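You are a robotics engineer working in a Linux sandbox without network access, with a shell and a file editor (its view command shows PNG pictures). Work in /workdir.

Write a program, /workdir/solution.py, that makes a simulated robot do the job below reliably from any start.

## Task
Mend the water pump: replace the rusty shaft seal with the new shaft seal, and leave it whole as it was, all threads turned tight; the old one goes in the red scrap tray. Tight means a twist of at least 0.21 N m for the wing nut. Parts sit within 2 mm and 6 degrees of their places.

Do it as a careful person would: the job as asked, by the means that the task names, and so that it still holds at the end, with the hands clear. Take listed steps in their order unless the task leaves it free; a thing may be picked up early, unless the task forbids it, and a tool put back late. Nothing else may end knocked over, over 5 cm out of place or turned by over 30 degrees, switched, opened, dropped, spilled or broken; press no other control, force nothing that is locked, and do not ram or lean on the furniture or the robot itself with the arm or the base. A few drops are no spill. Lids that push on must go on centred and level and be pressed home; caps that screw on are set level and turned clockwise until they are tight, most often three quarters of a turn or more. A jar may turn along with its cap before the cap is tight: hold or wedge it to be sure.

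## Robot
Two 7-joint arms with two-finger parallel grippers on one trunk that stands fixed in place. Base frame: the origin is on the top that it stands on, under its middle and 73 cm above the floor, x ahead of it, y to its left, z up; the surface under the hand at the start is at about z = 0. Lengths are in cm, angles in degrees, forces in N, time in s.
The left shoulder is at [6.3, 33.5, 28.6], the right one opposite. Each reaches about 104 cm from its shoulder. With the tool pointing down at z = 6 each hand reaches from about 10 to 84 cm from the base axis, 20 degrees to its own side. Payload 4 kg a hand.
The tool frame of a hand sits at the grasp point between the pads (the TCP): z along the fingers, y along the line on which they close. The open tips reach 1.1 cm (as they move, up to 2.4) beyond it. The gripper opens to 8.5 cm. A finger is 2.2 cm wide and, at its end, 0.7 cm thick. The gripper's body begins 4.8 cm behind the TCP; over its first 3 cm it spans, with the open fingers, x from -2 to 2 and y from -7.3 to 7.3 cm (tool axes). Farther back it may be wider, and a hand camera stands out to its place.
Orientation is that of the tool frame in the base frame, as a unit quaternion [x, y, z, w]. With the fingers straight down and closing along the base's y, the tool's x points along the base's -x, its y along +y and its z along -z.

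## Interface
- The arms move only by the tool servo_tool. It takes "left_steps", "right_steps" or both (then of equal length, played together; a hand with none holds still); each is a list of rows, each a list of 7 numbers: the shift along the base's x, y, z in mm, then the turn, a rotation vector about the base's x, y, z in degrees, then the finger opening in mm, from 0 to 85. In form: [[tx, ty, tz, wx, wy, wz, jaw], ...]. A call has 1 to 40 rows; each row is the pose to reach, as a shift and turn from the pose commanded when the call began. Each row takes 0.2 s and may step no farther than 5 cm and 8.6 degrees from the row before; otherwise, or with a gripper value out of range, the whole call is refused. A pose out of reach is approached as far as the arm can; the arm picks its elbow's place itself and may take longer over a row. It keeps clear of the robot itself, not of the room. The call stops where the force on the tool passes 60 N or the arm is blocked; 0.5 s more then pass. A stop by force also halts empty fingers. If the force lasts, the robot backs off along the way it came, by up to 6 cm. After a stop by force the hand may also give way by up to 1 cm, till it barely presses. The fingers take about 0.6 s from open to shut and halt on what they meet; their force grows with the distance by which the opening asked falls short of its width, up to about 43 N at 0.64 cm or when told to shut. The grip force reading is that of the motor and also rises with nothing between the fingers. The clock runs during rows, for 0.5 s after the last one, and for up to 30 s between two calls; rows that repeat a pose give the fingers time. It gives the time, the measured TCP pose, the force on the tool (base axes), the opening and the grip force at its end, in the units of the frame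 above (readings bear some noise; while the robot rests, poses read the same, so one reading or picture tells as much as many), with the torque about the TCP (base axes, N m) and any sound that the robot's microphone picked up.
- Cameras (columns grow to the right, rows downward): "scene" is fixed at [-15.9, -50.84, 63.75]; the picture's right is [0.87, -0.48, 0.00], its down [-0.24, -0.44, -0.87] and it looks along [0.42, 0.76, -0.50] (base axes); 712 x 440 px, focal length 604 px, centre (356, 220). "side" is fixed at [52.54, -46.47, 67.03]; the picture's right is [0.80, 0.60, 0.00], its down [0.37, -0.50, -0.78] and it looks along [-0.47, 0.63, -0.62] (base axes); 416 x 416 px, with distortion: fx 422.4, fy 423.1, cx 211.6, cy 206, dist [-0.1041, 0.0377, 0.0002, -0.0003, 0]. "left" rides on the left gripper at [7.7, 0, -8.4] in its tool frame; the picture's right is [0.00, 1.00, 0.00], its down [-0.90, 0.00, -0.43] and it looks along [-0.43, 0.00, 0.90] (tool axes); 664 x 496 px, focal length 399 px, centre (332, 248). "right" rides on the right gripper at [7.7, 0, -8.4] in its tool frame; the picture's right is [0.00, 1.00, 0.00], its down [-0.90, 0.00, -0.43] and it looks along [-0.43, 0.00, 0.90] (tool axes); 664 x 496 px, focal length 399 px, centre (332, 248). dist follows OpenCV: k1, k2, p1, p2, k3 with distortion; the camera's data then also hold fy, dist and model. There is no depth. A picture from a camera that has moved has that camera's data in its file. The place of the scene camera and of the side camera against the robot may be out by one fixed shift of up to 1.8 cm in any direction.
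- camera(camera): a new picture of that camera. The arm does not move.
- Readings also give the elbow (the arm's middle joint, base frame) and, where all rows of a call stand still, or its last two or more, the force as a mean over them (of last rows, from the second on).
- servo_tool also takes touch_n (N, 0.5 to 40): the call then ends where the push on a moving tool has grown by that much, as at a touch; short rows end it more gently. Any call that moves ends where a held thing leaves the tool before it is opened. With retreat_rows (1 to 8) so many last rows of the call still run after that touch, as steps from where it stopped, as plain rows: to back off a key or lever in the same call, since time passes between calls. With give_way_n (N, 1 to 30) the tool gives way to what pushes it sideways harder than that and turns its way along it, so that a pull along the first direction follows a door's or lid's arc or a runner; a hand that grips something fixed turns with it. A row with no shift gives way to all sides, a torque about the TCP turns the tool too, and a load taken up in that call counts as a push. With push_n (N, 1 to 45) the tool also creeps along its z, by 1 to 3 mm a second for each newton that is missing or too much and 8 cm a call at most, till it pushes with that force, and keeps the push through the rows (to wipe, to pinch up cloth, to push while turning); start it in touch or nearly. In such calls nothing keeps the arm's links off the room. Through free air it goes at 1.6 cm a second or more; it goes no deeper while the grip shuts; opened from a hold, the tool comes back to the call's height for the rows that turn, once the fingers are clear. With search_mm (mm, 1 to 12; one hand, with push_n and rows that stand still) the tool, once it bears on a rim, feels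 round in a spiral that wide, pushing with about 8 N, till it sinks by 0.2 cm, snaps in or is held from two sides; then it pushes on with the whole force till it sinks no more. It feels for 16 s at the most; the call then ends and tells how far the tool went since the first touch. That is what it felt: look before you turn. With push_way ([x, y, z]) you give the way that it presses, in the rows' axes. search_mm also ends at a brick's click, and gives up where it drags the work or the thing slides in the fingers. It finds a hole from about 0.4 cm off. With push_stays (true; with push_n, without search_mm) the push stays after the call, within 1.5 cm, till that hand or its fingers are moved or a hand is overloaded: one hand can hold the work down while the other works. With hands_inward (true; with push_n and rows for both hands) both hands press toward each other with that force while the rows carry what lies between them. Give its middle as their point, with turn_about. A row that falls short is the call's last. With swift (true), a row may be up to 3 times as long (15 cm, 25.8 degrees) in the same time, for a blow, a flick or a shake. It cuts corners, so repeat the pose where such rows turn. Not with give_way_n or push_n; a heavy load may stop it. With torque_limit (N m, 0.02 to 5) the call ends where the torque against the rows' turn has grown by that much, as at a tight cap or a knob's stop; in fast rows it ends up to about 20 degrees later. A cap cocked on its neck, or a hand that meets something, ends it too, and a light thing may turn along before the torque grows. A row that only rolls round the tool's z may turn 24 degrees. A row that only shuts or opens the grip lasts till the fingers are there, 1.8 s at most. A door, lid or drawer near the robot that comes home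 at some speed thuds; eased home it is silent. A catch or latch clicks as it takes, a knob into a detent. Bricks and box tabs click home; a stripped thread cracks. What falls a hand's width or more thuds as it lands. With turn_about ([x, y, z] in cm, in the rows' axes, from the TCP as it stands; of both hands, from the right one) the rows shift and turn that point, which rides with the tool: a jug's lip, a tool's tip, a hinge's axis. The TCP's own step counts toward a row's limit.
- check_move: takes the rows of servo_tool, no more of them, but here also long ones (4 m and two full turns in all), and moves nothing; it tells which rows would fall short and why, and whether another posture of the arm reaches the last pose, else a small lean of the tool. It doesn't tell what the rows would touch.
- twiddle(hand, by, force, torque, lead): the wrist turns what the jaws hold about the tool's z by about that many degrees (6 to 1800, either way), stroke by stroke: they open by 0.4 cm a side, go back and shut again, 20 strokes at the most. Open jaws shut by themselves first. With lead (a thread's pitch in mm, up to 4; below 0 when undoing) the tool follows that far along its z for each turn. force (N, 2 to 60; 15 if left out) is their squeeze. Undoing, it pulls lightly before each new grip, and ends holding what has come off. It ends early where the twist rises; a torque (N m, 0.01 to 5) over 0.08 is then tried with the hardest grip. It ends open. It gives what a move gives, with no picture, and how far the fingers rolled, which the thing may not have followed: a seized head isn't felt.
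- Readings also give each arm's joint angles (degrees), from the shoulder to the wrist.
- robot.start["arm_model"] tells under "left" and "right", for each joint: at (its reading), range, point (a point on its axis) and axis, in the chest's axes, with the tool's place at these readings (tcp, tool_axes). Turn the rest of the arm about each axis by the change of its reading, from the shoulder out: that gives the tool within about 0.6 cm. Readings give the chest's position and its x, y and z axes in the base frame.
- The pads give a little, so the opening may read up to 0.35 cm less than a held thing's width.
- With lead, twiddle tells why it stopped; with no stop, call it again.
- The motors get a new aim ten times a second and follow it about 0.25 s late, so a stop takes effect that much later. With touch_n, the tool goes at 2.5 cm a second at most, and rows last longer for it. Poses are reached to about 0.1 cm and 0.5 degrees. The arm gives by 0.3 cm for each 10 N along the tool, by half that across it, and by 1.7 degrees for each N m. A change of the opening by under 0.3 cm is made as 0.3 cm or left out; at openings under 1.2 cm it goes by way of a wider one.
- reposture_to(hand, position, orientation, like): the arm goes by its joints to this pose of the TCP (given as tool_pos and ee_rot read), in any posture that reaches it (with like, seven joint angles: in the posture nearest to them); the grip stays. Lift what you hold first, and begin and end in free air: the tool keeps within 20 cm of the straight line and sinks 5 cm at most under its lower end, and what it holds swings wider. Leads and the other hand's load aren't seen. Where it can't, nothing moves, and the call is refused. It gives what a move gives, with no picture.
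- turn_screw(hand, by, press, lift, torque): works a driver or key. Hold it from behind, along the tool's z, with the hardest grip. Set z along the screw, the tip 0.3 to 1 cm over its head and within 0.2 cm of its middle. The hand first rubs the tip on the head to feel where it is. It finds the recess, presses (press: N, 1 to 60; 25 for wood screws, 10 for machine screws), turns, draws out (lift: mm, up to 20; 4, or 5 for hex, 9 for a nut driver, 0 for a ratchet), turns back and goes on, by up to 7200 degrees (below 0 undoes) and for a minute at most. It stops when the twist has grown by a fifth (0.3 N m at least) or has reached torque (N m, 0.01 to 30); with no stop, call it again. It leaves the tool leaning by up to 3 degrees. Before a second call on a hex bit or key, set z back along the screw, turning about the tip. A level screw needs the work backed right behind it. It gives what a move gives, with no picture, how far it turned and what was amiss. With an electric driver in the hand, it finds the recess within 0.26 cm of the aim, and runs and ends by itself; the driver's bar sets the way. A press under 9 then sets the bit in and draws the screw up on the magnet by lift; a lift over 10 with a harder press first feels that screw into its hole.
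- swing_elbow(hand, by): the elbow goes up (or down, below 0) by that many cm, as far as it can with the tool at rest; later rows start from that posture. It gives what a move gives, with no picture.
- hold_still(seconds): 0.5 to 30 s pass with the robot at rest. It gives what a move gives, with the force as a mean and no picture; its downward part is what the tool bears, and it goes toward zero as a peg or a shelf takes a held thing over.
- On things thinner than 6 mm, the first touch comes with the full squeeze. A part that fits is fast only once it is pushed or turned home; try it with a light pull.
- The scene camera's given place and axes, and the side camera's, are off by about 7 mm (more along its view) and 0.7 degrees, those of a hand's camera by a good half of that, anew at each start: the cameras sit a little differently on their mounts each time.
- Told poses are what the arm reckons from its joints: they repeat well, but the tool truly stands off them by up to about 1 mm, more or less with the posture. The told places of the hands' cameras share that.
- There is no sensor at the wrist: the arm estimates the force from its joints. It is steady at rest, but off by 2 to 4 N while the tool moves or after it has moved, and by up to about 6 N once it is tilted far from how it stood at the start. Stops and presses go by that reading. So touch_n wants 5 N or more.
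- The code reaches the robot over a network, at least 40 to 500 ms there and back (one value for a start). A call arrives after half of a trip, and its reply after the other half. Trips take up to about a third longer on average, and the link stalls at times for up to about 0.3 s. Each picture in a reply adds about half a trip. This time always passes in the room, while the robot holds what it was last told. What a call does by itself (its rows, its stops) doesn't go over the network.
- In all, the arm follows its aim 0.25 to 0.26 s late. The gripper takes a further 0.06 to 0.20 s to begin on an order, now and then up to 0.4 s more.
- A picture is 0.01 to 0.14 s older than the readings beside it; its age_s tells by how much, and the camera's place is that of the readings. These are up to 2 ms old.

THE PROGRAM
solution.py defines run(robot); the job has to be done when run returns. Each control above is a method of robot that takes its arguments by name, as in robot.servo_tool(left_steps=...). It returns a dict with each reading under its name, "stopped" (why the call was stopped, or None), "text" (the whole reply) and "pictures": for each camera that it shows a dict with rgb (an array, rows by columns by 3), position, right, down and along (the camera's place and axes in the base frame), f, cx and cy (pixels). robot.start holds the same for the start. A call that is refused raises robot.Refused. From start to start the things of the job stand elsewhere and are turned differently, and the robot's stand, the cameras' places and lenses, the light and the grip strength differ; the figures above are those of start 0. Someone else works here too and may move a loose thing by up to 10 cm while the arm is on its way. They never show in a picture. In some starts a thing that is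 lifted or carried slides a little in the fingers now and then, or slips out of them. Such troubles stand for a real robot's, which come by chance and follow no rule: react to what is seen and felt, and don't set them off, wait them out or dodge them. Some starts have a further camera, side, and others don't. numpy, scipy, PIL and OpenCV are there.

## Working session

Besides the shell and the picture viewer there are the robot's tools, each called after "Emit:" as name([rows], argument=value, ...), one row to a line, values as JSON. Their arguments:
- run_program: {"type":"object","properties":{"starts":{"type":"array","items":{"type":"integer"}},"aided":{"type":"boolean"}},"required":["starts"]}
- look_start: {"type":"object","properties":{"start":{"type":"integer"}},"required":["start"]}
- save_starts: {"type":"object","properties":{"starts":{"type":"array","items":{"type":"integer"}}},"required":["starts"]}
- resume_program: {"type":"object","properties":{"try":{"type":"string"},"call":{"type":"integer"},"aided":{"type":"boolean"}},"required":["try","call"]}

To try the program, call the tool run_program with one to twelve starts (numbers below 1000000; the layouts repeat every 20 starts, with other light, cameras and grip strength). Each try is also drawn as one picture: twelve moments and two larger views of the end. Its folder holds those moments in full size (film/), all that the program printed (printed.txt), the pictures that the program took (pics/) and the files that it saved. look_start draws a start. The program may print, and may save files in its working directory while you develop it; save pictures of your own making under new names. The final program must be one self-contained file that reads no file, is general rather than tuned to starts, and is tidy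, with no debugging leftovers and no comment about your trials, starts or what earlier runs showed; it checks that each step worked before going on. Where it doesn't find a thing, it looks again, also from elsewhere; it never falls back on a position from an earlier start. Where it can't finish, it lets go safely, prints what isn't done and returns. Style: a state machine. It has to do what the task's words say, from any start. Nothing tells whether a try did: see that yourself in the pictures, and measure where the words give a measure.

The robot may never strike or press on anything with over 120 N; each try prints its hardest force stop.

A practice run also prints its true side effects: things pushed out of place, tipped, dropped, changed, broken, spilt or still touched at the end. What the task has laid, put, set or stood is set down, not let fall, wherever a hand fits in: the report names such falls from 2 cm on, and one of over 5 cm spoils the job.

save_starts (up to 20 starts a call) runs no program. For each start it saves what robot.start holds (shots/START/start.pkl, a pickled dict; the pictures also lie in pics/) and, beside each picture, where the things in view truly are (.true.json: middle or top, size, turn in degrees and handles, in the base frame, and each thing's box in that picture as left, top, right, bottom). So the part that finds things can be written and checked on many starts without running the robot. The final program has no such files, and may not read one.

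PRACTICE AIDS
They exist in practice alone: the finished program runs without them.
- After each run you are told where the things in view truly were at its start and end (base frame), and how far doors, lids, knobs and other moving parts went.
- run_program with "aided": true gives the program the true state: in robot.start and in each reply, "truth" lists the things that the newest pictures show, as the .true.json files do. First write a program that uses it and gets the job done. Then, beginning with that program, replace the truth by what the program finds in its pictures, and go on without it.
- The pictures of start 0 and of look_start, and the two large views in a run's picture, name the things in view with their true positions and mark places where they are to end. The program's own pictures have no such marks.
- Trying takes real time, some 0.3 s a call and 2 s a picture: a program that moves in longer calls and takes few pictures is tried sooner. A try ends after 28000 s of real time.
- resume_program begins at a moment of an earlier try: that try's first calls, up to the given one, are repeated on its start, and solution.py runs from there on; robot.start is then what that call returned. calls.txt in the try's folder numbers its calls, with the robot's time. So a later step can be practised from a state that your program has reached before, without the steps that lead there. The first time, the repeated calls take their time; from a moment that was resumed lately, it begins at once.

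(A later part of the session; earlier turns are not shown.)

```bash
cd /workdir && ls && cat src/a_geom.py src/b_shapes.py src/c_view.py
```

```text
build.py
calls.py
dev.py
drops.py
ed.py
harness.py
layouts.json
layouts.py
lens0.pkl
lib1.py
lv.py
mc.py
mk.sh
mock.py
mont.py
odd.py
old
pics
pl.sh
reloc.py
replay.py
runs
shots
smoke.py
solution.py
src
start0
t10.py
t11.py
t12.py
t3.py
t4.py
t5.py
t6.py
t7.py
t8.py
t9.py
tq.py
v
x_drop.py
x_probe.py
"""Mends the water pump: nuts, cover and impeller off, seals changed, all put back and tightened.

The hand cameras find each thing by fitting a model of its shape to their pictures.
A state machine (Job) takes each next step from what is then on the pump.
Lengths are in cm, angles in degrees and forces in N, all in the base frame unless said otherwise.
"""

from collections import Counter
from itertools import islice, product

import cv2
import numpy as np
from scipy.optimize import minimize
from scipy.spatial.transform import Rotation


# ------------------------------------------------------------------ geometry

UP = np.array([0.0, 0.0, 1.0])


def turn(axis, degrees):
    """Rotation matrix about 'x', 'y' or 'z'."""
    c, s = np.cos(np.radians(degrees)), np.sin(np.radians(degrees))
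    i = "xyz".index(axis)
    j, k = (i + 1) % 3, (i + 2) % 3
    m = np.eye(3)
    m[j, j], m[j, k], m[k, j], m[k, k] = c, -s, s, c
    return m


def spin(vector):
    """Rotation matrix of a rotation vector in degrees."""
    return Rotation.from_rotvec(vector, degrees=True).as_matrix()


def spin_of(matrix):
    """Rotation vector, in degrees, of a rotation matrix."""
    return Rotation.from_matrix(matrix).as_rotvec(degrees=True)


def heading(vector):
    return float(np.degrees(np.arctan2(vector[1], vector[0])))


def wrap(angle, period=360.0):
    return (angle + period / 2) % period - period / 2


def unit(vectors):
    return vectors / (np.linalg.norm(vectors, axis=-1, keepdims=True) + 1e-12)


def apart(a, b):
    """Distance between two points as seen from above."""
    return float(np.hypot(a[0] - b[0], a[1] - b[1]))


class Pose:
    """A rigid frame: origin t and axes R (as columns)."""

    def __init__(self, t=(0, 0, 0), R=None):
        self.t = np.array(t, float)
        self.R = np.eye(3) if R is None else R

    def __call__(self, points):
        return np.asarray(points, float) @ self.R.T + self.t

    def __matmul__(self, other):
        return Pose(self(other.t), self.R @ other.R)

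    def inverse(self):
        return Pose(-self.t @ self.R, self.R.T)

    def local(self, points):
        return (np.asarray(points, float) - self.t) @ self.R

    def shifted(self, shift):
        return Pose(self.t + shift, self.R)

    def raised(self, height):
        return self.shifted(UP * height)

    def at_height(self, z):
        return self.raised(z - self.t[2])

    def turned(self, degrees):
        """The same frame, turned about the vertical through its origin."""
        return Pose(self.t, turn("z", degrees) @ self.R)

    @property
    def yaw(self):
        return heading(self.R[:, 1]) - 90.0

    @property
    def lean(self):
        return float(np.degrees(np.arccos(np.clip(self.R[2, 2], -1, 1))))


def upright(x, y, z=0.0, yaw=0.0):
    return Pose((x, y, z), turn("z", yaw))


class Solid:
    """A circle (given by its radius) or an anticlockwise convex polygon,
    drawn out along the z axis of its frame from low to high."""

    def __init__(self, section, low, high, frame=None, bore=0.0, tint=None, traced=True):
        self.section, self.low, self.high, self.bore = section, low, high, bore
        self.frame = frame or Pose()
        self.tint, self.traced = tint, traced
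        self.radius = section if np.isscalar(section) else None
        if self.radius:
            rims = [self._circle(r) for r in (self.radius, bore) if r]
            outline = rims[0][0]
        else:
            outline = np.array(section, float)
            sides = np.roll(outline, -1, 0) - outline
            self.normals = unit(sides[:, ::-1] * [1, -1])
            self.offsets = (self.normals * outline).sum(1)
            rims = [self._line(*pair) for pair in zip(outline, sides)]
        points, tangents = (np.vstack(column) for column in zip(*rims))
        self.corners = self.frame(self._at_both_ends(outline))
        self.points = self.frame(self._at_both_ends(points))
        self.tangents = np.tile(tangents, (2, 1)) @ self.frame.R[:, :2].T

    @staticmethod
    def _circle(radius):
        a = np.linspace(0, 2 * np.pi, int(10 + 20 * radius ** 0.8), endpoint=False)
        return radius * np.c_[np.cos(a), np.sin(a)], np.c_[-np.sin(a), np.cos(a)]

    @staticmethod
    def _line(start, side):
        n = int(1 + 5 * np.sqrt(np.linalg.norm(side)))
        return start + np.outer((np.arange(n) + 0.5) / n, side), np.tile(unit(side), (n, 1))

    def _at_both_ends(self, flat):
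        return np.vstack([np.c_[flat, np.full(len(flat), z)] for z in (self.low, self.high)])

    def moved(self, pose):
        return Solid(self.section, self.low, self.high, pose @ self.frame,
                     self.bore, self.tint, self.traced)

    def distance(self, points):
        """Roughly the distance to the surface; below zero inside."""
        p = self.frame.local(points)
        if self.radius:
            r = np.hypot(p[..., 0], p[..., 1])
            side = np.maximum(r - self.radius, self.bore - r) if self.bore else r - self.radius
        else:
            side = (p[..., :2] @ self.normals.T - self.offsets).max(-1)
        end = np.maximum(self.low - p[..., 2], p[..., 2] - self.high)
        outside = np.hypot(np.maximum(side, 0), np.maximum(end, 0))
        return outside + np.minimum(np.maximum(side, end), 0)


class Shape:
    """A thing made of solids. A body is a shape together with its pose."""

    def __init__(self, *solids):
        self.solids = solids
        traced = [s for s in solids if s.traced] or solids
        self.points = np.vstack([s.points for s in traced])
        self.tangents = np.vstack([s.tangents for s in traced])
        self.corners = np.vstack([s.corners for s in solids])
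        self.low, self.high = self.corners.min(0), self.corners.max(0)


def box(x0, x1, y0, y1):
    return [(x0, y0), (x1, y0), (x1, y1), (x0, y1)]


def bar(start, end, width):
    """The rectangle of that width along a line."""
    start, end = np.array(start), np.array(end)
    side = unit(end - start)[::-1] * [1, -1] * width / 2
    return [start + side, end + side, end - side, start - side]


def distance_to(bodies, points, limit):
    """Distance of each point to the nearest of the bodies, up to a limit."""
    nearest = np.full(points.shape[:-1], float(limit))
    for shape, pose in bodies:
        p = pose.local(points)
        close = ((p > shape.low - limit) & (p < shape.high + limit)).all(-1)
        if close.any():
            p = p[close]
            nearest[close] = np.min([nearest[close]] + [s.distance(p) for s in shape.solids], 0)
    return nearest


def line(start, end, step, twist=8.0):
    """Poses from start (left out) to end, no more than step and twist apart."""
    shift, rotation = end.t - start.t, spin_of(end.R @ start.R.T)
    n = int(max(np.linalg.norm(shift) / step, np.linalg.norm(rotation) / twist)) + 1
    return [Pose(start.t + shift * k / n, spin(rotation * k / n) @ start.R)
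            for k in range(1, n + 1)]


# ------------------------------------------------------- shapes of the things
# The pump's frame: z along the shaft, the studs on y, the outlet toward -x.
# A part's frame lies in the middle of its foot and is turned like the pump's.

ALONG_X = np.array([[0.0, 0, 1], [1, 0, 0], [0, 1, 0]])
STUDS = (-5.6, 5.6)
STUD_TOP, SHAFT_TOP = 15.8, 14.0
SEAL_SEAT, IMPELLER_SEAT, COVER_SEAT, NUT_SEAT = 10.7, 12.2, 10.4, 14.1
PLATE_TOP, TRAY_FLOOR = 0.6, 0.4
WING = [(0.82, 0.12), (1.6, 1.1), (1.45, 1.9), (1.03, 1.9), (0.48, 0.8)]
VANE = [(1.0, 0.55), (1.1, 1.35), (0.9, 2.1), (0.42, 2.8)]

PLATE = Solid(box(-7, 7, -7, 7), 0, PLATE_TOP)
PUMP = Shape(
    PLATE,
    *[Solid(0.47, 1.12, 1.13, Pose((x, y, 0))) for x in (-5.8, 5.8) for y in (-5.8, 5.8)],
    Solid(5.2, PLATE_TOP, 7.8, tint="black", traced=False),
    Solid(4.7, 2.0, 7.8, tint="green", traced=False),
    Solid(box(-7.6, -3, -2.7, 2.7), 2, 6.5, tint="black", traced=False),
    Solid(4.2, 7.8, 9.6, tint="green", traced=False),
    Solid(4.4, 9.6, COVER_SEAT, tint="green"),
    Solid(box(-1.1, 1.1, -6.6, 6.6), 9.5, COVER_SEAT + 0.05, tint="green", traced=False),
    Solid(3.52, COVER_SEAT, SEAL_SEAT, tint="steel"),
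    Solid(0.5, SEAL_SEAT, SHAFT_TOP - 0.15, traced=False),
    Solid(0.41, SHAFT_TOP - 1, SHAFT_TOP),
    *[Solid(0.3, COVER_SEAT, STUD_TOP - 0.2, Pose((0, y, 0)), traced=False) for y in STUDS],
    *[Solid(0.2, STUD_TOP - 1, STUD_TOP, Pose((0, y, 0))) for y in STUDS])
COVER = Shape(
    Solid(4.2, 0, 3.3, tint="green"),
    Solid(4.0, 3.0, 3.78, tint="green"),
    Solid(1.7, 3.7, 5.8, tint="green", traced=False),
    Solid(1.61, 5.99, 6.0, bore=1.23, tint="brass"),
    Solid(1.18, -6.6, -3, Pose((0, 0, 1.7), ALONG_X), tint="green"),
    Solid(box(-0.3, 0.3, -5, 5), 0, 3, tint="green", traced=False),
    *[Solid(0.84, 0, 3.7, Pose((0, y, 0)), bore=0.36, tint="green") for y in STUDS])
NUT = Shape(
    Solid(0.75, 0, 0.93, bore=0.33, tint="brass"),
    *[Solid(WING, -0.16, 0.16, Pose(R=turn("z", a) @ ALONG_X), tint="brass") for a in (0, 180)])
IMPELLER = Shape(
    Solid(2.9, 0, 0.25, bore=0.55, tint="brass"),
    Solid(1.1, 0.1, 1.9, bore=0.55, tint="brass"),
    *[Solid(bar(VANE[i], VANE[i + 1], 0.15), 0.25, 0.9 - 0.08 * i, Pose(R=turn("z", a)), tint="brass")
      for i in range(3) for a in range(0, 360, 60)])
NEW_SEAL = Shape(Solid(1.26, 0, 1.5, bore=0.58, tint="black"))
OLD_SEAL = Shape(Solid(1.26, 0, 1.5, bore=0.58, tint="rust"))
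WHOLE_PUMP = Shape(*PUMP.solids,
                   *[s.moved(Pose(UP * COVER_SEAT)) for s in COVER.solids],
                   *[s.moved(Pose((0, y, NUT_SEAT))) for s in NUT.solids for y in STUDS])
TRAY = Shape(Solid(box(-6.3, 6.3, -4.8, 4.8), 0, TRAY_FLOOR, tint="red", traced=False),
             *[Solid(box(x - 0.15, x + 0.15, -4.7, 4.7), 0, 3, tint="red") for x in (-6.35, 6.35)],
             *[Solid(box(-6.2, 6.2, y - 0.15, y + 0.15), 0, 3, tint="red") for y in (-4.85, 4.85)])
LEAFLET = Shape(Solid(box(-0.05, 0, -21, 21), 0, 29.7, Pose(R=turn("y", 27)), tint="print"),
                Solid([(0.2, 0), (19.3, 0), (13.4, 26)], -20.9, 20.9, Pose(R=turn("x", 90)), traced=False))


class Kind:
    """How a kind of thing looks and where the fingers can take it.

    middle:   height of its middle over its foot
    blob:     radius of its patch of colour, seen from above
    period:   the turn after which it looks the same again (0 if it is round)
    step:     the turn from one way of gripping it to the next
    sway:     the greatest lean at which it may be let go
    handles:  for each place that the pads can close on, the usual one first: its middle, its width
              along x, y and z (0 where they can't), and how far below the middle the finger tips go
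    """

    def __init__(self, shape, tint, middle, blob, period, step=0.0, sway=0.0, handles=()):
        self.shape, self.tint, self.middle, self.blob = shape, tint, UP * middle, blob
        self.period, self.step, self.sway, self.handles = period, step, sway, handles
        self.radius = np.hypot(*shape.corners.T[:2]).max()
        corners = shape.corners[::len(shape.corners) // 30 | 1] - self.middle
        self.cloud = self.middle + np.vstack([corners * scale for scale in (0.95, 0.65, 0.35)])

    def lowest(self, pose):
        return pose(self.shape.corners)[:, 2].min()

    def grounded(self, rotation):
        """The pose in which it touches level ground when it is turned like that."""
        pose = Pose(-rotation @ self.middle, rotation)
        return pose.raised(-self.lowest(pose))


SEAL_HANDLE = ((0, 0, 0.8), (2.57, 2.57, 1.5), 0.55)
KINDS = {
    "pump": Kind(WHOLE_PUMP, "green", middle=12.0, blob=4.6, period=360),
    "tray": Kind(TRAY, "red", middle=1.5, blob=5.5, period=180),
    "nut": Kind(NUT, "brass", middle=0.8, blob=0.9, period=180, step=30, sway=36,
                handles=[((0, 0, 1.1), (0, 3.2, 0), 0.8), ((0, 0, 0.55), (1.5, 3.2, 2.6), 0.35)]),
    "cover": Kind(COVER, "green", middle=3.0, blob=4.2, period=360, step=22.5, sway=42,
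                  handles=[((0, 0, 5.1), (3.4, 3.4, 0), 0.9), ((-5.8, 0, 1.7), (0, 2.4, 2.4), 0.8),
                           *[((0, 1.04 * y, 1.85), (1.7, 0, 3.7), 0.8) for y in STUDS]]),
    "impeller": Kind(IMPELLER, "brass", middle=0.6, blob=2.9, period=60, step=22.5, sway=63,
                     handles=[((0, 0, 1.5), (2.2, 2.2, 0), 0.5), ((0, 0, 0.2), (5.8, 5.8, 0), 0.9)]),
    "old seal": Kind(OLD_SEAL, "rust", middle=0.75, blob=1.3, period=0, step=7.5, sway=180, handles=[SEAL_HANDLE]),
    "new seal": Kind(NEW_SEAL, "black", middle=0.75, blob=1.3, period=0, step=7.5, sway=45, handles=[SEAL_HANDLE]),
}

# -------------------------------------------------------------------- vision

CAMERA_MOUNT = Pose((7.68, 0, -8.42), turn("y", -25.47) @ turn("z", 90))
RAY_STEPS = np.r_[np.geomspace(0.06, 4, 26), np.arange(4.8, 22, 0.8)]
CELL = 0.25
MAP = np.moveaxis(np.mgrid[-20:70:CELL, -60:60:CELL], 0, -1)

# How far a fit may move a thing: along x, y, z in cm, about them in degrees.
ON_LEVEL = (1, 1, 0.02, 0.2, 0.2, 15)
GRIPPED = (0.2, 0.1, 0.02, 0.3, 0.3, 4)
SLID = (0.5, 0.1, 0.5, 5, 10, 5)
FREE = (1, 1, 1, 15, 15, 15)
LENS_DOUBT = (0.2, 0.2, 0.4, 0.3, 0.3, 0.3)


def sample(image, pixels):
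    """Bilinear values of an image at an (n, m, 2) array of pixels."""
    return cv2.remap(image, pixels.astype(np.float32), None, cv2.INTER_LINEAR,
                     borderMode=cv2.BORDER_CONSTANT)


def disc(radius):
    size = 2 * int(round(radius)) + 1
    return cv2.getStructuringElement(cv2.MORPH_ELLIPSE, (size, size))


def tip_reach(width):
    """How far the finger tips stand beyond the TCP at an opening."""
    return float(np.interp(width, [0, 3, 4.5, 6, 8.5], [2.4, 2.35, 2.15, 1.9, 1.1]))


def finger_shape(width):
    """The fingers and their links in the tool frame, as they block the view."""
    w, tip = width / 2, tip_reach(width)
    solids = []
    for frame in (Pose(), Pose(R=turn("z", 180))):
        solids += [Solid(box(-1.15, 1.15, w, w + 0.8), tip - 3.9, tip + 0.05, frame),
                   Solid(box(-0.8, 0.8, w, w + 1.6), tip - 5, tip - 0.9, frame),
                   Solid(box(-1.4, 1.4, w + 0.3, w + 3), -4.5, tip - 3.7, frame),
                   Solid(box(-2.0, 2.0, w + 1.5, w + 4.5), -5.5, tip - 4.6, frame)]
    return Shape(*solids)


class Lens:
    """What is known of a hand camera: its true place and how it shows the bench."""

    def __init__(self):
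        self.error = Pose()
        self.offset = np.zeros(3)
        self.calibrated = False
        self.bench = None


class View:
    """A picture of a hand camera, with the place it was taken from."""

    def __init__(self, picture, tcp, width, lens):
        self.rgb = cv2.GaussianBlur(np.asarray(picture["rgb"], np.float32), (0, 0), 0.8)
< truncated lines 399-413 >
...else 18))
        if lens.bench is None:
            ahead = np.moveaxis(np.mgrid[10:32, -35:35, 0:1], 0, -1)[:, :, 0]
            pixels = self.project(ahead)
            lens.bench = np.median(sample(self.colour, pixels)[sample(self.field, pixels) > 0], 0)

    @property
    def pose(self):
        return self.told.shifted(-self.lens.offset) @ self.lens.error

    @property
    def tool(self):
        return self.told.shifted(-self.lens.offset) @ CAMERA_MOUNT.inverse()

    def project(self, points):
        p = self.pose.local(points)
        return self.centre + self.f * p[..., :2] / np.maximum(p[..., 2:], 0.5)

    def scale_at(self, point):
        """Pixels per cm."""
        return self.f / max(self.pose.local(point)[2], 5.0)

    def on_plane(self, pixels, z):
        """Where the rays through the pixels meet the level plane at z."""
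        pose, flat = self.pose, (np.asarray(pixels, float) - self.centre) / self.f
        rays = flat @ pose.R[:, :2].T + pose.R[:, 2]
        return pose.t + rays * (z - pose.t[2]) / np.minimum(rays[..., 2:], -1e-3)

    def from_above(self, mask, z):
        """A mask of the picture, laid out on the map at height z."""
        points = np.dstack([MAP, np.full(MAP.shape[:2], z)])
        return sample(mask.astype(np.float32), self.project(points).clip(-9, 9999))

    def tinted(self, tint):
        """Mask of the pixels of a colour."""
        red, yellow, light = np.moveaxis(self.colour - self.lens.bench, -1, 0)
        tests = {
            "bench": lambda: (abs(red) < 0.07) & (abs(yellow) < 0.07) & (abs(light + 0.2) < 0.5),
            "white": lambda: (light - 3 * yellow > 0.35) & (abs(red) < 0.12) & (light > -0.1),
            "black": lambda: (light < -0.7) & (abs(red + 0.05) < 0.18) & (abs(yellow + 0.08) < 0.2),
            "deep black": lambda: light < -2.0,
            "glint": lambda: (light > 0.2) & (self.rgb[..., 0] > 0.9 * self.rgb[..., 0].max()),
            "green": lambda: red < -0.45,
            "brass": lambda: (yellow > 0.2) & (red > -0.15) & (red < np.maximum(0.6 * yellow, 2 * yellow - 0.7)),
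            "rust": lambda: (red > 0.2) & (yellow > 0.15 * red) & (yellow < 1.3 * red),
            "red": lambda: (red > 0.45) & (yellow < 0.15 * red),
        }
        return tests[tint]() * self.field

    def silhouette(self, bodies, tint=None):
        """Mask of the pixels that the bodies cover, or only those that may show a tint."""
        mask = np.zeros(self.size[::-1], np.uint8)
        for shape, pose in bodies:
            for solid in shape.solids:
                wanted = tint is None or solid.tint in (tint, "print")
                if wanted or solid.tint == "steel":
                    pixels = (self.project(pose(solid.corners)) * 16).round().astype(np.int32)
                    cv2.fillConvexPoly(mask, cv2.convexHull(pixels), int(wanted), shift=4)
        return mask

    def evidence(self, tint, others):
        """For each pixel: 1 if no other body explains its tint, -1 if it shows open ground, else 0."""
        known = cv2.dilate(self.silhouette(others), disc(2))
        found = self.tinted(tint) > cv2.dilate(self.silhouette(others, tint), disc(4))
        if tint == "black":
            # In front of other bodies, only its deep black wall tells rubber from shadow.
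            wall = cv2.erode(found * self.tinted("deep black"), disc(1))
            found &= (known == 0) | (cv2.dilate(wall, disc(9)) > 0)
        return np.where(found, 1, -1.0 * (self.field > known)).astype(np.float32)

    def sees(self, points, bodies):
        """Which points are in the picture, hidden by neither a finger nor a body."""
        pixels = self.project(points)
        seen = ((pixels > 4) & (pixels < self.size - 5)).all(1)
        seen[seen] = self.field[tuple(pixels[seen].round().astype(int).T[::-1])] > 0
        seen[seen] = in_sight(self.pose.t, points[seen], bodies)
        return seen

    def covers(self, kind, pose, others, share=0.75):
        """Whether that share of such a thing would be in sight at that pose."""
        return self.sees(pose(kind.cloud), others).mean() > share

    def visible_edges(self, bodies, others):
        """The bodies' edge points in sight, with their pixels and normals."""
        points = np.vstack([pose(shape.points) for shape, pose in bodies])
        tangents = np.vstack([shape.tangents @ pose.R.T for shape, pose in bodies])
        seen = self.sees(points, [*bodies, *others])
        pixels = self.project(points[seen])
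        along = unit(self.project(points[seen] + 0.01 * tangents[seen]) - pixels)
        return points[seen], pixels, along[:, ::-1] * [1, -1]

    def agreement(self, pixels, normals):
        """From -1 to 1: how clearly an edge with that normal runs through each pixel."""
        x, y = normals.T
        return (sample(self.grain, pixels) * np.c_[x * x - y * y, 2 * x * y]).sum(-1)

    def best_shift(self, pixels, normals, span):
        """The shift, within span pixels, that lays the edges best on the picture's."""
        if len(pixels) < 12:
            return np.zeros(2), 0.0
        steps = 1.5 * np.arange(-int(span / 1.5), int(span / 1.5) + 1)
        shifts = np.stack(np.meshgrid(steps, steps), -1).reshape(-1, 1, 2)
        every = len(pixels) // 400 + 1
        merit = self.agreement(shifts + pixels[::every], normals[::every]).mean(1)
        return shifts[merit.argmax(), 0], float(merit.max())

    def nearest_edges(self, pixels, normals, reach):
        """The edge of the picture next to each pixel along its normal, and its weight."""
        steps = np.arange(-reach - 1, reach + 1.1, 0.5)
        profile = sample(self.rgb, pixels[:, None] + normals[:, None] * steps[:, None])
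        slope = np.linalg.norm(profile[:, 2:] - profile[:, :-2], axis=2)
        before, here, after = slope[:, :-2], slope[:, 1:-1], slope[:, 2:]
        steps = steps[2:-2]
        merit = (here >= before) * (here >= after) * here / (here + 12)
        best = (np.arange(len(pixels)), (merit * np.exp(-(steps / reach) ** 2)).argmax(1))
        bend = np.maximum(2 * here[best] - before[best] - after[best], 1e-3)
        offset = steps[best[1]] + np.clip(0.25 * (after[best] - before[best]) / bend, -0.5, 0.5)
        found = pixels + normals * offset[:, None]
        return found, self.agreement(found[None], normals)[0].clip(0, 1) * (merit[best] > 0)

    def edge_score(self, bodies, others=()):
        """From 0 to 1: how well the bodies' edges show."""
        return self.best_shift(*self.visible_edges(bodies, others)[1:], 0)[1]

    def tint_score(self, kind, pose, others):
        """Up to 1: how well the thing's colour fills its outline and ends there."""
        inside, tinted = self.silhouette([(kind.shape, pose)], kind.tint), self.tinted(kind.tint)
        if kind.tint == "brass":
            tinted |= self.tinted("glint")
        pixels = np.argwhere(inside)
        pixels = pixels[::len(pixels) // 200 + 1]
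        top = pose(kind.shape.corners)[:, 2].max()
        seen = pixels[self.sees(self.on_plane(pixels[:, ::-1], top), others)]
        if len(seen) < 0.25 * len(pixels) + 5:
            return 0.0
        around = cv2.dilate(inside, disc(0.5 * self.scale_at(pose.t))) * self.field
        around = around > cv2.dilate(inside | self.silhouette(others), disc(1))
        return tinted[tuple(seen.T)].mean() - tinted[around].sum() / (around.sum() + 20)

    def score(self, kind, pose, others):
        """Up to 1: how well the picture shows such a thing at that pose."""
        return (self.edge_score([(kind.shape, pose)], others) + self.tint_score(kind, pose, others)) / 2


def in_sight(eye, points, bodies):
    """Which points no body hides from the eye."""
    path = points[:, None] + unit(eye - points)[:, None] * RAY_STEPS[:, None]
    return (distance_to(bodies, path, 0.01) > -0.01).all(1)


def fit(views, bodies, pivot, freedom, others=(), span=0.0, lens=None):
    """The move about the pivot that lays the bodies' edges on those of the pictures.

    They are first looked for up to span cm aside. A lens is fitted along, if given.
    """
    spread = np.r_[freedom, LENS_DOUBT if lens else ()]

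    def move_for(x):
        step = x * spread
        if lens:
            lens.error = Pose(step[6:9], spin(step[9:]))
        return Pose(pivot(step[:3]), spin(pivot.R @ step[3:6])) @ Pose(-pivot.t)

    def misses(x):
        move = move_for(x)
        return np.concatenate([((view.project(move(points)) - found) * normals).sum(1)
                               for view, points, normals, found, _ in matches])

    x, ones = np.zeros(len(spread)), np.eye(len(spread))
    for reach, aside in ((5, span), (4, 0), (3, 0), (2, 0), (2, 0)):
        move, matches = move_for(x), []
        for view in views:
            points, pixels, normals = view.visible_edges([(s, move @ p) for s, p in bodies], others)
            if len(points) >= 12:
                shift, _ = view.best_shift(pixels, normals, aside * view.scale_at(points.mean(0)))
                matches.append((view, move.local(points), normals,
                                *view.nearest_edges(pixels + shift, normals, reach)))
        if not matches:
            break
        trust = np.concatenate([match[-1] for match in matches])
        for tolerance in (50 if aside else reach, reach / 2, reach / 3):
            miss = misses(x)
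            slopes = np.array([misses(x + 1e-3 * e) - miss for e in ones]) / 1e-3
            weighted = slopes * trust / (1 + (miss / tolerance) ** 2) / 4
            x = x - np.linalg.solve(weighted @ slopes.T + ones, weighted @ miss + x)
    return move_for(x)


def settle(views, kind, pose, freedom, others, span=0.0, axes=None):
    """The pose near the given one that fits the pictures best, with its score."""
    pivot = Pose(pose(kind.middle), axes)
    pose = fit(views, [(kind.shape, pose)], pivot, freedom, others, span) @ pose
    return np.mean([view.score(kind, pose, others) for view in views]), pose


def patches(maps, heights, radius):
    """Middles of up to three patches, in maps of those heights, that are like a disc of that radius."""
    inner, outer = (np.array([cv2.filter2D(plan, -1, d / d.sum()) for plan in maps])
                    for d in (disc(radius / CELL), disc(1.8 * radius / CELL)))
    merit, found = inner - outer, []
    while len(found) < 3 and merit.max() > 0.15:
        level, i, j = np.unravel_index(merit.argmax(), merit.shape)
        merit[:, np.linalg.norm(MAP - MAP[i, j], axis=-1) < 2 * radius] = 0
        found.append(np.r_[MAP[i, j], heights[level]])
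    return found


def best(scored, count=1):
    """The best of some (score, ...) tuples."""
    return sorted(scored, key=lambda entry: -entry[0])[:count]


def overlap(view, evidence, kind, pose, span):
    """The pose, up to span cm aside, at which the outline covers most evidence, with its share."""
    middle = pose(kind.middle)
    outline = view.silhouette([(kind.shape, pose)], kind.tint)
    x, y, w, h = cv2.boundingRect(outline)
    if w * h == 0:
        return 0.0, pose
    n = int(span * view.scale_at(middle))
    window = sample(evidence, np.dstack(np.meshgrid(np.arange(x - n, x + w + n),
                                                    np.arange(y - n, y + h + n))))
    sums = cv2.matchTemplate(np.where(window, window, -0.3), outline[y:y + h, x:x + w].astype(np.float32), cv2.TM_CCORR)
    _, total, _, at = cv2.minMaxLoc(sums)
    shift = view.on_plane(view.project(middle) + at - n, middle[2]) - middle
    return total / (outline.sum() + (window > 0).sum()), pose.shifted(shift)


def detect(view, kind, others, floor=lambda point: 0.0):
    """Poses at which the picture may show such a thing on its foot, with their scores."""
    evidence, z, found = view.evidence(kind.tint, others), kind.middle[2], []
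    for spot in patches([view.from_above(evidence > 0, z)], [z], kind.blob):
        guesses = [overlap(view, evidence, kind, upright(*spot[:2], floor(spot), yaw), 0.8 * kind.blob)
                   for yaw in range(0, kind.period or 1, 12)]
        found += best(settle([view], kind, pose, ON_LEVEL, others, 0.4)
                      for share, pose in best(guesses, 5) if share > 0.12)
    return found


def sightings(views, kind, others):
    """Points, at any height, at which the pictures agree on a patch of the thing's colour."""
    evidence, heights = [view.evidence(kind.tint, others) for view in views], np.arange(kind.middle[2], 19)
    votes = [sum(view.from_above(e, z) for view, e in zip(views, evidence)).clip(0, 3) * (1 - z / 100)
             for z in heights]
    return patches(votes, heights, kind.blob)


def locate(views, kind, point, others):
    """Poses, turned any way, at which the pictures may show the thing near the point, with their scores."""
    evidence = [view.evidence(kind.tint, others) for view in views]
    eyes = np.array([view.pose.t for view in views])

    def placed(rotation):
        pose = Pose(point - rotation @ kind.middle, rotation)
        shares, poses = zip(*(overlap(view, e, kind, pose, 0.8 + 0.4 * kind.blob) for view, e in zip(views, evidence)))
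        rays = unit([p(kind.middle) for p in poses] - eyes)
        across = np.eye(3) - rays[:, :, None] * rays[:, None]
        shift = np.linalg.solve(across.sum(0) + 1e-3 * np.eye(3), np.einsum("nij,nj->i", across, eyes - point))
        return np.mean(shares), pose.shifted(shift)

    guesses = []
    for lean in range(0, 181 if kind.period else 91, 18):
        ways = np.linspace(0, 360, 1 + int(18 * np.sin(np.radians(lean))), endpoint=False)
        guesses += best((placed(turn("z", way) @ turn("y", lean) @ turn("z", yaw))
                         for way in ways for yaw in range(0, kind.period or 1, 20)), 3)
    found = [settle(views, kind, pose, FREE, others, 0.3) for share, pose in best(guesses, 20) if share > 0.08]
    for nudge in np.random.default_rng(0).normal(0, 18, (40, 3)):
        for score, pose in best(found):
            if SURE - 0.2 < score < SURE + 0.15:
                guess = pose @ Pose(kind.middle, spin(nudge)) @ Pose(-kind.middle)
                found.append(settle(views, kind, guess, FREE, others, 0.4))
    return found


def find_leaflet(views):
    """Pose of the sheet that covers most white and least bench, or None."""
    maps = [view.tinted("white").astype(np.float32) - view.tinted("bench") for view in views]

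    def cost(x):
        sheet = [(LEAFLET, upright(x[0], x[1], 0, x[2]))]
        return -sum(float(m[v.silhouette(sheet, "print") > 0].sum()) for v, m in zip(views, maps))

    first = min(np.mgrid[24:60:6, -32:33:8, -30:31:30].reshape(3, -1).T, key=cost)
    simplex = first + np.vstack([np.zeros(3), np.diag([3, 4, 12])])
    result = minimize(cost, first, method="Nelder-Mead",
                      options={"initial_simplex": simplex, "xatol": 0.1, "fatol": 20})
    return upright(*result.x[:2], 0, result.x[2]) if result.fun < -1500 else None
```

```bash
cd /workdir && cat src/d_arm.py src/e_scene.py
```

```text
# ---------------------------------------------------------------------- arms

UPPER_ARM, FOREARM, HAND = 42.1, 31.4, 30.95
WIDE_OPEN = 8.5
SLACK = 1.3
FINGER_BALLS = 24


class Setback(Exception):
    """A step did not work; the job goes on from where things now are."""


class Stuck(Exception):
    """The job cannot be finished."""


def tool_pose(point, yaw, tilt=0.0):
    """The fingers pointing down, leant by tilt about the line on which they close."""
    return Pose(point, turn("z", yaw) @ turn("y", 180 + tilt))


def hand_balls(width):
    """Balls (x, y, z, radius) in the tool frame that hold the hand; those of the fingers first."""
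    w, tip = width / 2, tip_reach(width - SLACK)
    finger = [(1.08, w, tip, 0), (1.08, w + 0.7, tip, 0), (0.7, w + 0.35, tip - 0.4, 0.4),
              (0.55, w + 0.7, tip - 1.5, 0.7), (0.4, w + 0.9, tip - 3.0, 0.9), (0.4, w + 1.85, -2.8, 1.6),
              (0.3, 0.6 * w + 3.1, -4.7, 2.0), (0.3, 4.8, -7, 2.2)]
    fingers = [(a * x, b * y, z, r) for x, y, z, r in finger for a in (1, -1) for b in (1, -1)]
    barrel = [(0, 0, -z, 4) for z in np.arange(10.5, 25, 2)] + [(0, 0, -27, 4.8), (0, 0, -HAND, 5.6)]
    plug = [*product([-4.4], (-0.7, 0.7), (-9.1, -10.9), [1.15]), *product([-5.4], (-1.6, 1.6), (-8.2, -11.8), [0.1])]
    cameras = [(8.2, 0, -9.75, 1.5), (7.2, 0, -10.2, 1.4), (8.4, 0, -11.5, 1.6), (4.9, 0, -11.9, 1.1),
               *[(6.2, y, -15.3, 1.75) for y in np.linspace(-3.4, 3.4, 5)]]
    return np.array(fingers + barrel + plug + cameras)


class Arm:
    """One arm. Its pose and jaw are those last commanded; lengths are in cm."""

    def __init__(self, robot, side):
        self.robot, self.side = robot, side
        self.sign = 1 if side == "right" else -1
        self.shoulder = np.array([6.2, -33.2 * self.sign, 28.6])
        self.lens = Lens()
        self.reply = robot.start
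        self.pose, self.jaw = self.measured, min(self.width, WIDE_OPEN)
        self.load_width = 0.0
        self.trail = []

    def reading(self, name):
        return self.reply[f"{self.side}_{name}"]

    @property
    def measured(self):
        return Pose(self.reading("tool_pos"), Rotation.from_quat(self.reading("ee_rot")).as_matrix())

    @property
    def width(self):
        return self.reading("width")

    @property
    def squeeze(self):
        return self.reading("grasp_force")

    def posture(self, tool):
        """Angles of trunk, shoulder, elbow and the three of the wrist, with the elbow on top."""
        wrist = tool((0, 0, -HAND)) - self.shoulder
        cos = np.clip((wrist @ wrist - UPPER_ARM ** 2 - FOREARM ** 2) / (2 * UPPER_ARM * FOREARM), -1, 1)
        elbow = np.degrees(np.arccos(cos))
        shoulder = (heading((wrist[2], np.hypot(*wrist[:2])))
                    - heading((UPPER_ARM + FOREARM * cos, FOREARM * np.sqrt(1 - cos ** 2))))
        m = turn("y", -shoulder - elbow) @ turn("z", -heading(wrist)) @ tool.R @ turn("z", 180)
        return np.array([heading(wrist), shoulder, elbow,
                         heading(m[:, 2]), Pose(R=m).lean, heading((-m[2, 0], m[2, 1]))])

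    def reaches(self, tool):
        trunk, _, elbow, twist, bend, roll = self.posture(tool)
        return abs(trunk) < 165 and 18 < elbow < 142 and abs(twist) < 110 and 12 < bend < 112 and abs(roll) < 168

    def links(self, angles):
        """The tool's pose, the wrist and the elbow in a posture."""
        trunk, shoulder, elbow, twist, bend, roll = angles
        upper = Pose(self.shoulder, turn("z", trunk) @ turn("y", shoulder))
        fore = upper @ Pose(UP * UPPER_ARM, turn("y", elbow))
        hand = fore @ Pose(UP * FOREARM, turn("z", twist) @ turn("y", bend) @ turn("z", roll - 180))
        return hand @ Pose(UP * HAND), hand.t, fore.t

    def drawn_in(self, trunk, roll):
        """The tool's pose with the upper arm upright and the hand hanging high over the bench."""
        return self.links((trunk, 4, 79, 0, 97, roll))[0]

    def arc(self, start, end):
        """Tool poses on the straight way of the joints from start (left out) to end."""
        postures = np.linspace(self.posture(start), self.posture(end), int(self.effort(start, end) / 7.5) + 2)
        return [self.links(angles)[0] for angles in postures[1:]]

    def effort(self, start, end):
        """How far the joints have to go, the slow ones counting more."""
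        return np.linalg.norm((self.posture(end) - self.posture(start)) * (2.2, 2, 1.5, 1, 1, 1))

    def look(self):
        picture = self.robot.camera(camera=self.side)["pictures"][self.side]
        return View(picture, self.measured.t, self.width, self.lens)

    def servo(self, rows, checked=True, **options):
        """Plays rows of shift (mm), turn and opening (mm); tells whether they were stopped."""
        rows = np.array(rows, float)
        self.reply = self.robot.servo_tool(**{f"{self.side}_steps": rows.tolist()}, **options)
        self.pose = Pose(self.pose.t + rows[-1, :3] / 10, spin(rows[-1, 3:6]) @ self.pose.R)
        stopped = bool(self.reply["stopped"])
        if stopped or not checked:
            self.pose = self.measured
        elif not self.is_at(self.pose):
            self.pose = self.measured
            raise Setback(f"the {self.side} arm fell short")
        self.check_load()
        return stopped

    def check_load(self):
        if self.width < self.load_width / 3 - 0.1:
            self.load_width = 0.0
            raise Setback(f"the {self.side} hand has lost what it held")

    def is_at(self, tool):
        now = self.measured
        return np.linalg.norm(now.t - tool.t) < 0.8 and np.linalg.norm(spin_of(now.R @ tool.R.T)) < 5

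    def follow(self, path, **options):
        """Goes through the poses; tells whether it was stopped on the way."""
        for part in np.array_split(np.array(path, object), len(path) // 21 + 1):
            rows = [[*10 * (p.t - self.pose.t), *spin_of(p.R @ self.pose.R.T), 10 * self.jaw] for p in part]
            if self.servo(rows, **options):
                return True
        return False

    def glide(self, *tools, step=3.2):
        """Goes through free air, straight from pose to pose."""
        if self.follow([p for a, b in zip((self.pose, *tools), tools) for p in line(a, b, step, 8.4)]):
            raise Setback(f"the {self.side} arm was stopped")

    def lift(self, height):
        """Backs off upward, as far as it can."""
        self.follow(line(self.pose, self.pose.raised(height), 1.4), checked=False)

    def feel(self, z, force):
        """Goes straight up or down to height z or to a touch; tells how far short it ended."""
        start = self.pose
        self.follow(line(start, start.at_height(z), 0.35), touch_n=force)
        self.pose = start.at_height(self.pose.t[2])
        return abs(self.pose.t[2] - z)

    def find_hole(self):
        """Feels round with a light push till what the hand holds sinks."""
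        if not self.follow([self.pose] * 3, checked=False, push_n=8, push_way=[0, 0, -1], search_mm=3):
            self.lift(1.5)

    def twist(self):
        """The torque about the vertical on the resting hand, in N m."""
        readings = []
        for _ in range(3):
            self.reply = self.robot.hold_still(seconds=0.5)
            readings.append(self.reading("torque")[2])
        return np.mean(readings)

    def set_jaw(self, width):
        self.jaw, self.load_width = width, 0.0
        self.follow([self.pose] * 2)

    def roll(self, degrees, rise=0.0, jaw=None, **options):
        """Sets the jaw, if given, then turns about the vertical; tells whether it was stopped."""
        n = int(abs(degrees) / 12.1) + 1
        self.jaw = self.jaw if jaw is None else jaw
        return self.servo([[0, 0, 10 * rise * k / n, 0, 0, degrees * k / n, 10 * self.jaw]
                           for k in range(1 if jaw is None else 0, n + 1)], **options)

    def swing(self, tool):
        """Goes to the pose by its joints and ends with the elbow on top."""
        trunk, shoulder, elbow, twist, bend, roll = self.posture(tool).tolist()
        like = [self.sign * trunk, shoulder, 0.0, elbow, -self.sign * twist, bend, -self.sign * roll]
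        self.reply = self.robot.reposture_to(hand=self.side, position=tool.t.tolist(), like=like,
                                             orientation=Rotation.from_matrix(tool.R).as_quat().tolist())
        self.pose = tool
        if self.reply["stopped"] or not self.is_at(tool):
            self.pose = self.measured
            raise Setback(f"the {self.side} arm did not get there")
        self.check_load()


# ------------------------------------------------------------- the work place

# A missing thing most likely stands on its foot somewhere; a fallen one may lie any way.
MOUNTED, LOOSE, HELD, MISSING, FALLEN = "mounted", "loose", "held", "missing", "fallen"
SURE = 0.5

MAST = Shape(Solid(5.4, 0, 8, tint="black"), Solid(box(-10, 6, -3.5, 3.5), 7, 12, tint="black"),
             Solid(2.4, 0, 70, Pose((0, 0, 11), turn("y", -12.5)), tint="black"))
COLUMN = Shape(Solid(4.7, 0, 33))
RESTING_ARM = Shape(Solid(5, -7, 7, Pose((0, 0, 28.6), turn("x", 90))), Solid(5.3, 33, 76))
BACKGROUND = Shape(Solid(box(60, 70, -150, 150), 0, 150),
                   *[Solid(box(-30, 70, y - 40, y + 40), 0, 28) for y in (-96, 96)])


class Thing:
    """One of the job's things: where it was last seen, and where on the pump it belongs."""

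    def __init__(self, name, kind, state, seat=(0, 0, 0), pin_top=0.0):
        self.name, self.kind, self.state = name, KINDS[kind], state
        self.seat, self.pin_top = Pose(seat), pin_top
        self.pose = None
        self.threaded = self.tight = kind == "nut"
        self.dropped = False

    @property
    def body(self):
        return self.kind.shape, self.pose

    @property
    def middle(self):
        return self.pose(self.kind.middle)

    @property
    def cloud(self):
        return self.pose(self.kind.cloud)

    @property
    def astray(self):
        """Whether it lies loose on the pump, or not on its foot."""
        return self.state == LOOSE and (self.pose.lean > 4 or self.pose.t[2] > 2)


class Scene:
    """Where everything is, as far as the pictures have shown."""

    def __init__(self):
        self.pump = self.leaflet = None
        self.bench = np.zeros(MAP.shape[:2], bool)
        self.nuts = [Thing(f"{which} wing nut", "nut", MOUNTED, (0, y, NUT_SEAT), STUD_TOP)
                     for which, y in zip(("first", "second"), STUDS)]
        self.cover = Thing("cover", "cover", MOUNTED, UP * COVER_SEAT, STUD_TOP)
        self.impeller = Thing("impeller", "impeller", MOUNTED, UP * IMPELLER_SEAT, SHAFT_TOP)
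        self.old_seal = Thing("rusty seal", "old seal", MOUNTED, UP * SEAL_SEAT, SHAFT_TOP)
        self.new_seal = Thing("new seal", "new seal", MISSING, UP * SEAL_SEAT, SHAFT_TOP)
        self.tray = Thing("scrap tray", "tray", MISSING)
        self.things = [self.tray, self.cover, self.impeller, *self.nuts, self.old_seal, self.new_seal]

    def those(self, *states):
        return [thing for thing in self.things if thing.state in states]

    def fixtures(self):
        robot = [(MAST, Pose()), (COLUMN, upright(6, 33)), (COLUMN, upright(6, -33))]
        return robot + [(LEAFLET, self.leaflet)] * bool(self.leaflet)

    def bodies(self, but=None, states=(MOUNTED, LOOSE, HELD)):
        return [(PUMP, self.pump), *self.fixtures(), *[t.body for t in self.those(*states) if t is not but]]

    def place_pump(self, pose):
        self.pump = pose
        for thing in self.those(MOUNTED):
            thing.pose = pose @ thing.seat

    def shift_pump(self, move):
        self.pump = move @ self.pump
        for thing in self.those(MOUNTED):
            thing.pose = move @ thing.pose

    def assembly(self):
        return [(PUMP, self.pump)] + [thing.body for thing in self.those(MOUNTED)]

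    def unfinished(self):
        """The parts that are not yet in place, in the order in which they go on."""
        return [thing for thing in (self.new_seal, self.impeller, self.cover, *self.nuts)
                if thing.state != MOUNTED or thing in self.nuts and not thing.tight]

    def over_tray(self, point):
        return self.tray.state == LOOSE and bool((abs(self.tray.pose.local(point)[:2]) < (6, 4.5)).all())

    def scrapped(self):
        seal = self.old_seal
        return seal.state == LOOSE and self.over_tray(seal.middle) and not seal.dropped

    def floor(self, thing, spot):
        """Height of what the thing would rest on at that spot."""
        point = (*spot[:2], 0)
        if thing is self.tray:
            return 0.0
        if abs(self.pump.local(point)).max() < 7:
            return PLATE_TOP
        return TRAY_FLOOR if self.over_tray(point) else 0.0

    def top_at(self, point):
        """Height of the topmost thing at that place."""
        plumb = np.linspace((*point[:2], 0), (*point[:2], 30), 61)
        return plumb[distance_to(self.bodies(), plumb, 1) < 0.5, 2].max(initial=0.0)

    def note_bench(self, view):
        self.bench |= view.from_above(view.tinted("bench") > view.silhouette(self.bodies()), 0) > 0.5

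    def refit_pump(self, view, but=None):
        """Takes up the small offset of the arm in its present posture."""
        riders = [t for t in self.those(MOUNTED) if t is not but and t not in self.nuts]
        others = [t.body for t in self.those(MOUNTED, HELD) if t not in riders]
        self.shift_pump(fit([view], [(PUMP, self.pump)] + [t.body for t in riders],
                            self.pump, (0.1, 0.1, 0, 0, 0, 0), others))

    def inspect(self, view, thing):
        """Measures the turn and the height of a part on its pin; returns the height of its foot."""
        self.refit_pump(view, thing)
        kind, others, seat = thing.kind, self.bodies(thing), self.pump @ thing.seat
        freedom = (0.02, 0.02, 0.3, 0, 0, 10 * (kind.period > 0))
        score, pose = settle([view], kind, upright(*seat.t[:2], thing.pose.t[2], thing.pose.yaw), freedom, others)
        if score < SURE + 0.15:
            guesses = [seat.at_height(z).turned(yaw) for z in np.arange(seat.t[2], thing.pin_top, 0.3)
                       for yaw in range(0, kind.period % 360 or 1, 12)]
            guesses = best(((view.edge_score([(kind.shape, p)], others), p) for p in guesses), 3)
            score, pose = best([(score, pose)] + [settle([view], kind, p, freedom, others) for _, p in guesses])[0]
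        if score < SURE - 0.15:
            thing.state, thing.threaded, thing.tight = FALLEN, False, False
            raise Setback(f"the {thing.name} is not in its place")
        thing.pose = upright(*seat.t[:2], pose.t[2], pose.yaw)
        return pose.t[2]

    def review(self, view):
        """Brings the loose things up to date with a picture."""
        shown = []
        for thing in self.those(LOOSE):
            others = self.bodies(thing)
            if view.covers(thing.kind, thing.pose, others):
                score, pose = settle([view], thing.kind, thing.pose, ON_LEVEL, others, 0.5)
                if score > SURE - 0.1:
                    thing.pose = pose
                    shown.append(thing)
                elif np.linalg.norm(view.pose.t - thing.middle) < 50:
                    thing.state = FALLEN if thing.astray else MISSING
        for thing in self.those(MISSING) + [t for t in self.those(LOOSE) if t not in shown and not t.astray]:
            others = self.bodies(thing)
            for score, pose in best(detect(view, thing.kind, others, lambda spot: self.floor(thing, spot))):
                moved = thing.state == LOOSE and score > SURE + 0.15 and 1 < apart(pose.t, thing.pose.t) < 15
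                if (moved or thing.state == MISSING and score > SURE) and view.covers(thing.kind, pose, others):
                    thing.pose, thing.state = pose, LOOSE
        self.note_bench(view)

    def unrest(self, thing, pose):
        """How far the thing would hover or sink in at that pose, beyond what the models allow for."""
        points = pose(thing.kind.shape.points)
        gap = min(points[:, 2].min(), distance_to(self.bodies(thing), points, 5).min())
        return max(abs(gap) - 0.35, 0.0)

    def relocate(self, thing, views):
        """Finds the thing, however it lies, in close pictures of one place."""
        kind, others = thing.kind, self.bodies(thing)
        for point in sightings(views, kind, others):
            close = [view for view in views if view.covers(kind, Pose(point - kind.middle), others, 0.4)]
            found = locate(close, kind, point, others) if len(close) > 1 else []
            for score, pose in best((score - self.unrest(thing, pose) / 4, pose) for score, pose in found):
                floor = self.floor(thing, pose.t)
                if pose.lean < 25 and abs(pose.t[2] - floor) < 1:
                    level = settle(close, kind, upright(*pose.t[:2], floor, pose.yaw), ON_LEVEL, others, 0.3)
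                    score, pose = best([level, (score - 0.03, pose)])[0]
                edges = np.mean([view.edge_score([(kind.shape, pose)], others) for view in close])
                if score > SURE - 0.03 and edges > SURE - 0.13:
                    thing.pose, thing.state = pose, LOOSE
                    return

    def free_spots(self, thing, arm):
        """Spots of bare bench for the thing, the roomiest and handiest first."""
        bare = cv2.morphologyEx(self.bench.astype(np.uint8), cv2.MORPH_CLOSE, disc(3))
        edge = cv2.distanceTransform(np.pad(bare, 1), cv2.DIST_L2, 5)[1:-1, 1:-1] * CELL
        spots, edge = MAP[::4, ::4].reshape(-1, 2), edge[::4, ::4].ravel() - thing.kind.radius
        room = distance_to(self.bodies(thing), np.c_[spots, np.full(len(spots), 0.3)], 20) - thing.kind.radius
        reach = np.linalg.norm(spots - arm.shoulder[:2], axis=1)
        column = np.hypot(spots[:, 0] - 6, abs(spots[:, 1]) - 33)
        merit = (np.minimum(room, 6) - 0.1 * np.linalg.norm(spots - self.pump(2 * thing.seat.t)[:2], axis=1)
                 - 0.3 * np.maximum([abs(reach - 47) - 14, 20 - column, 8 - spots[:, 0]], 0).sum(0))
        merit[(edge < 0.5) | (room < 1.5)] = -np.inf
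        chosen = []
        while len(chosen) < 10 and np.isfinite(merit.max()):
            chosen.append(spots[merit.argmax()])
            merit[np.linalg.norm(spots - chosen[-1], axis=1) < 7] = -np.inf
        return chosen
```

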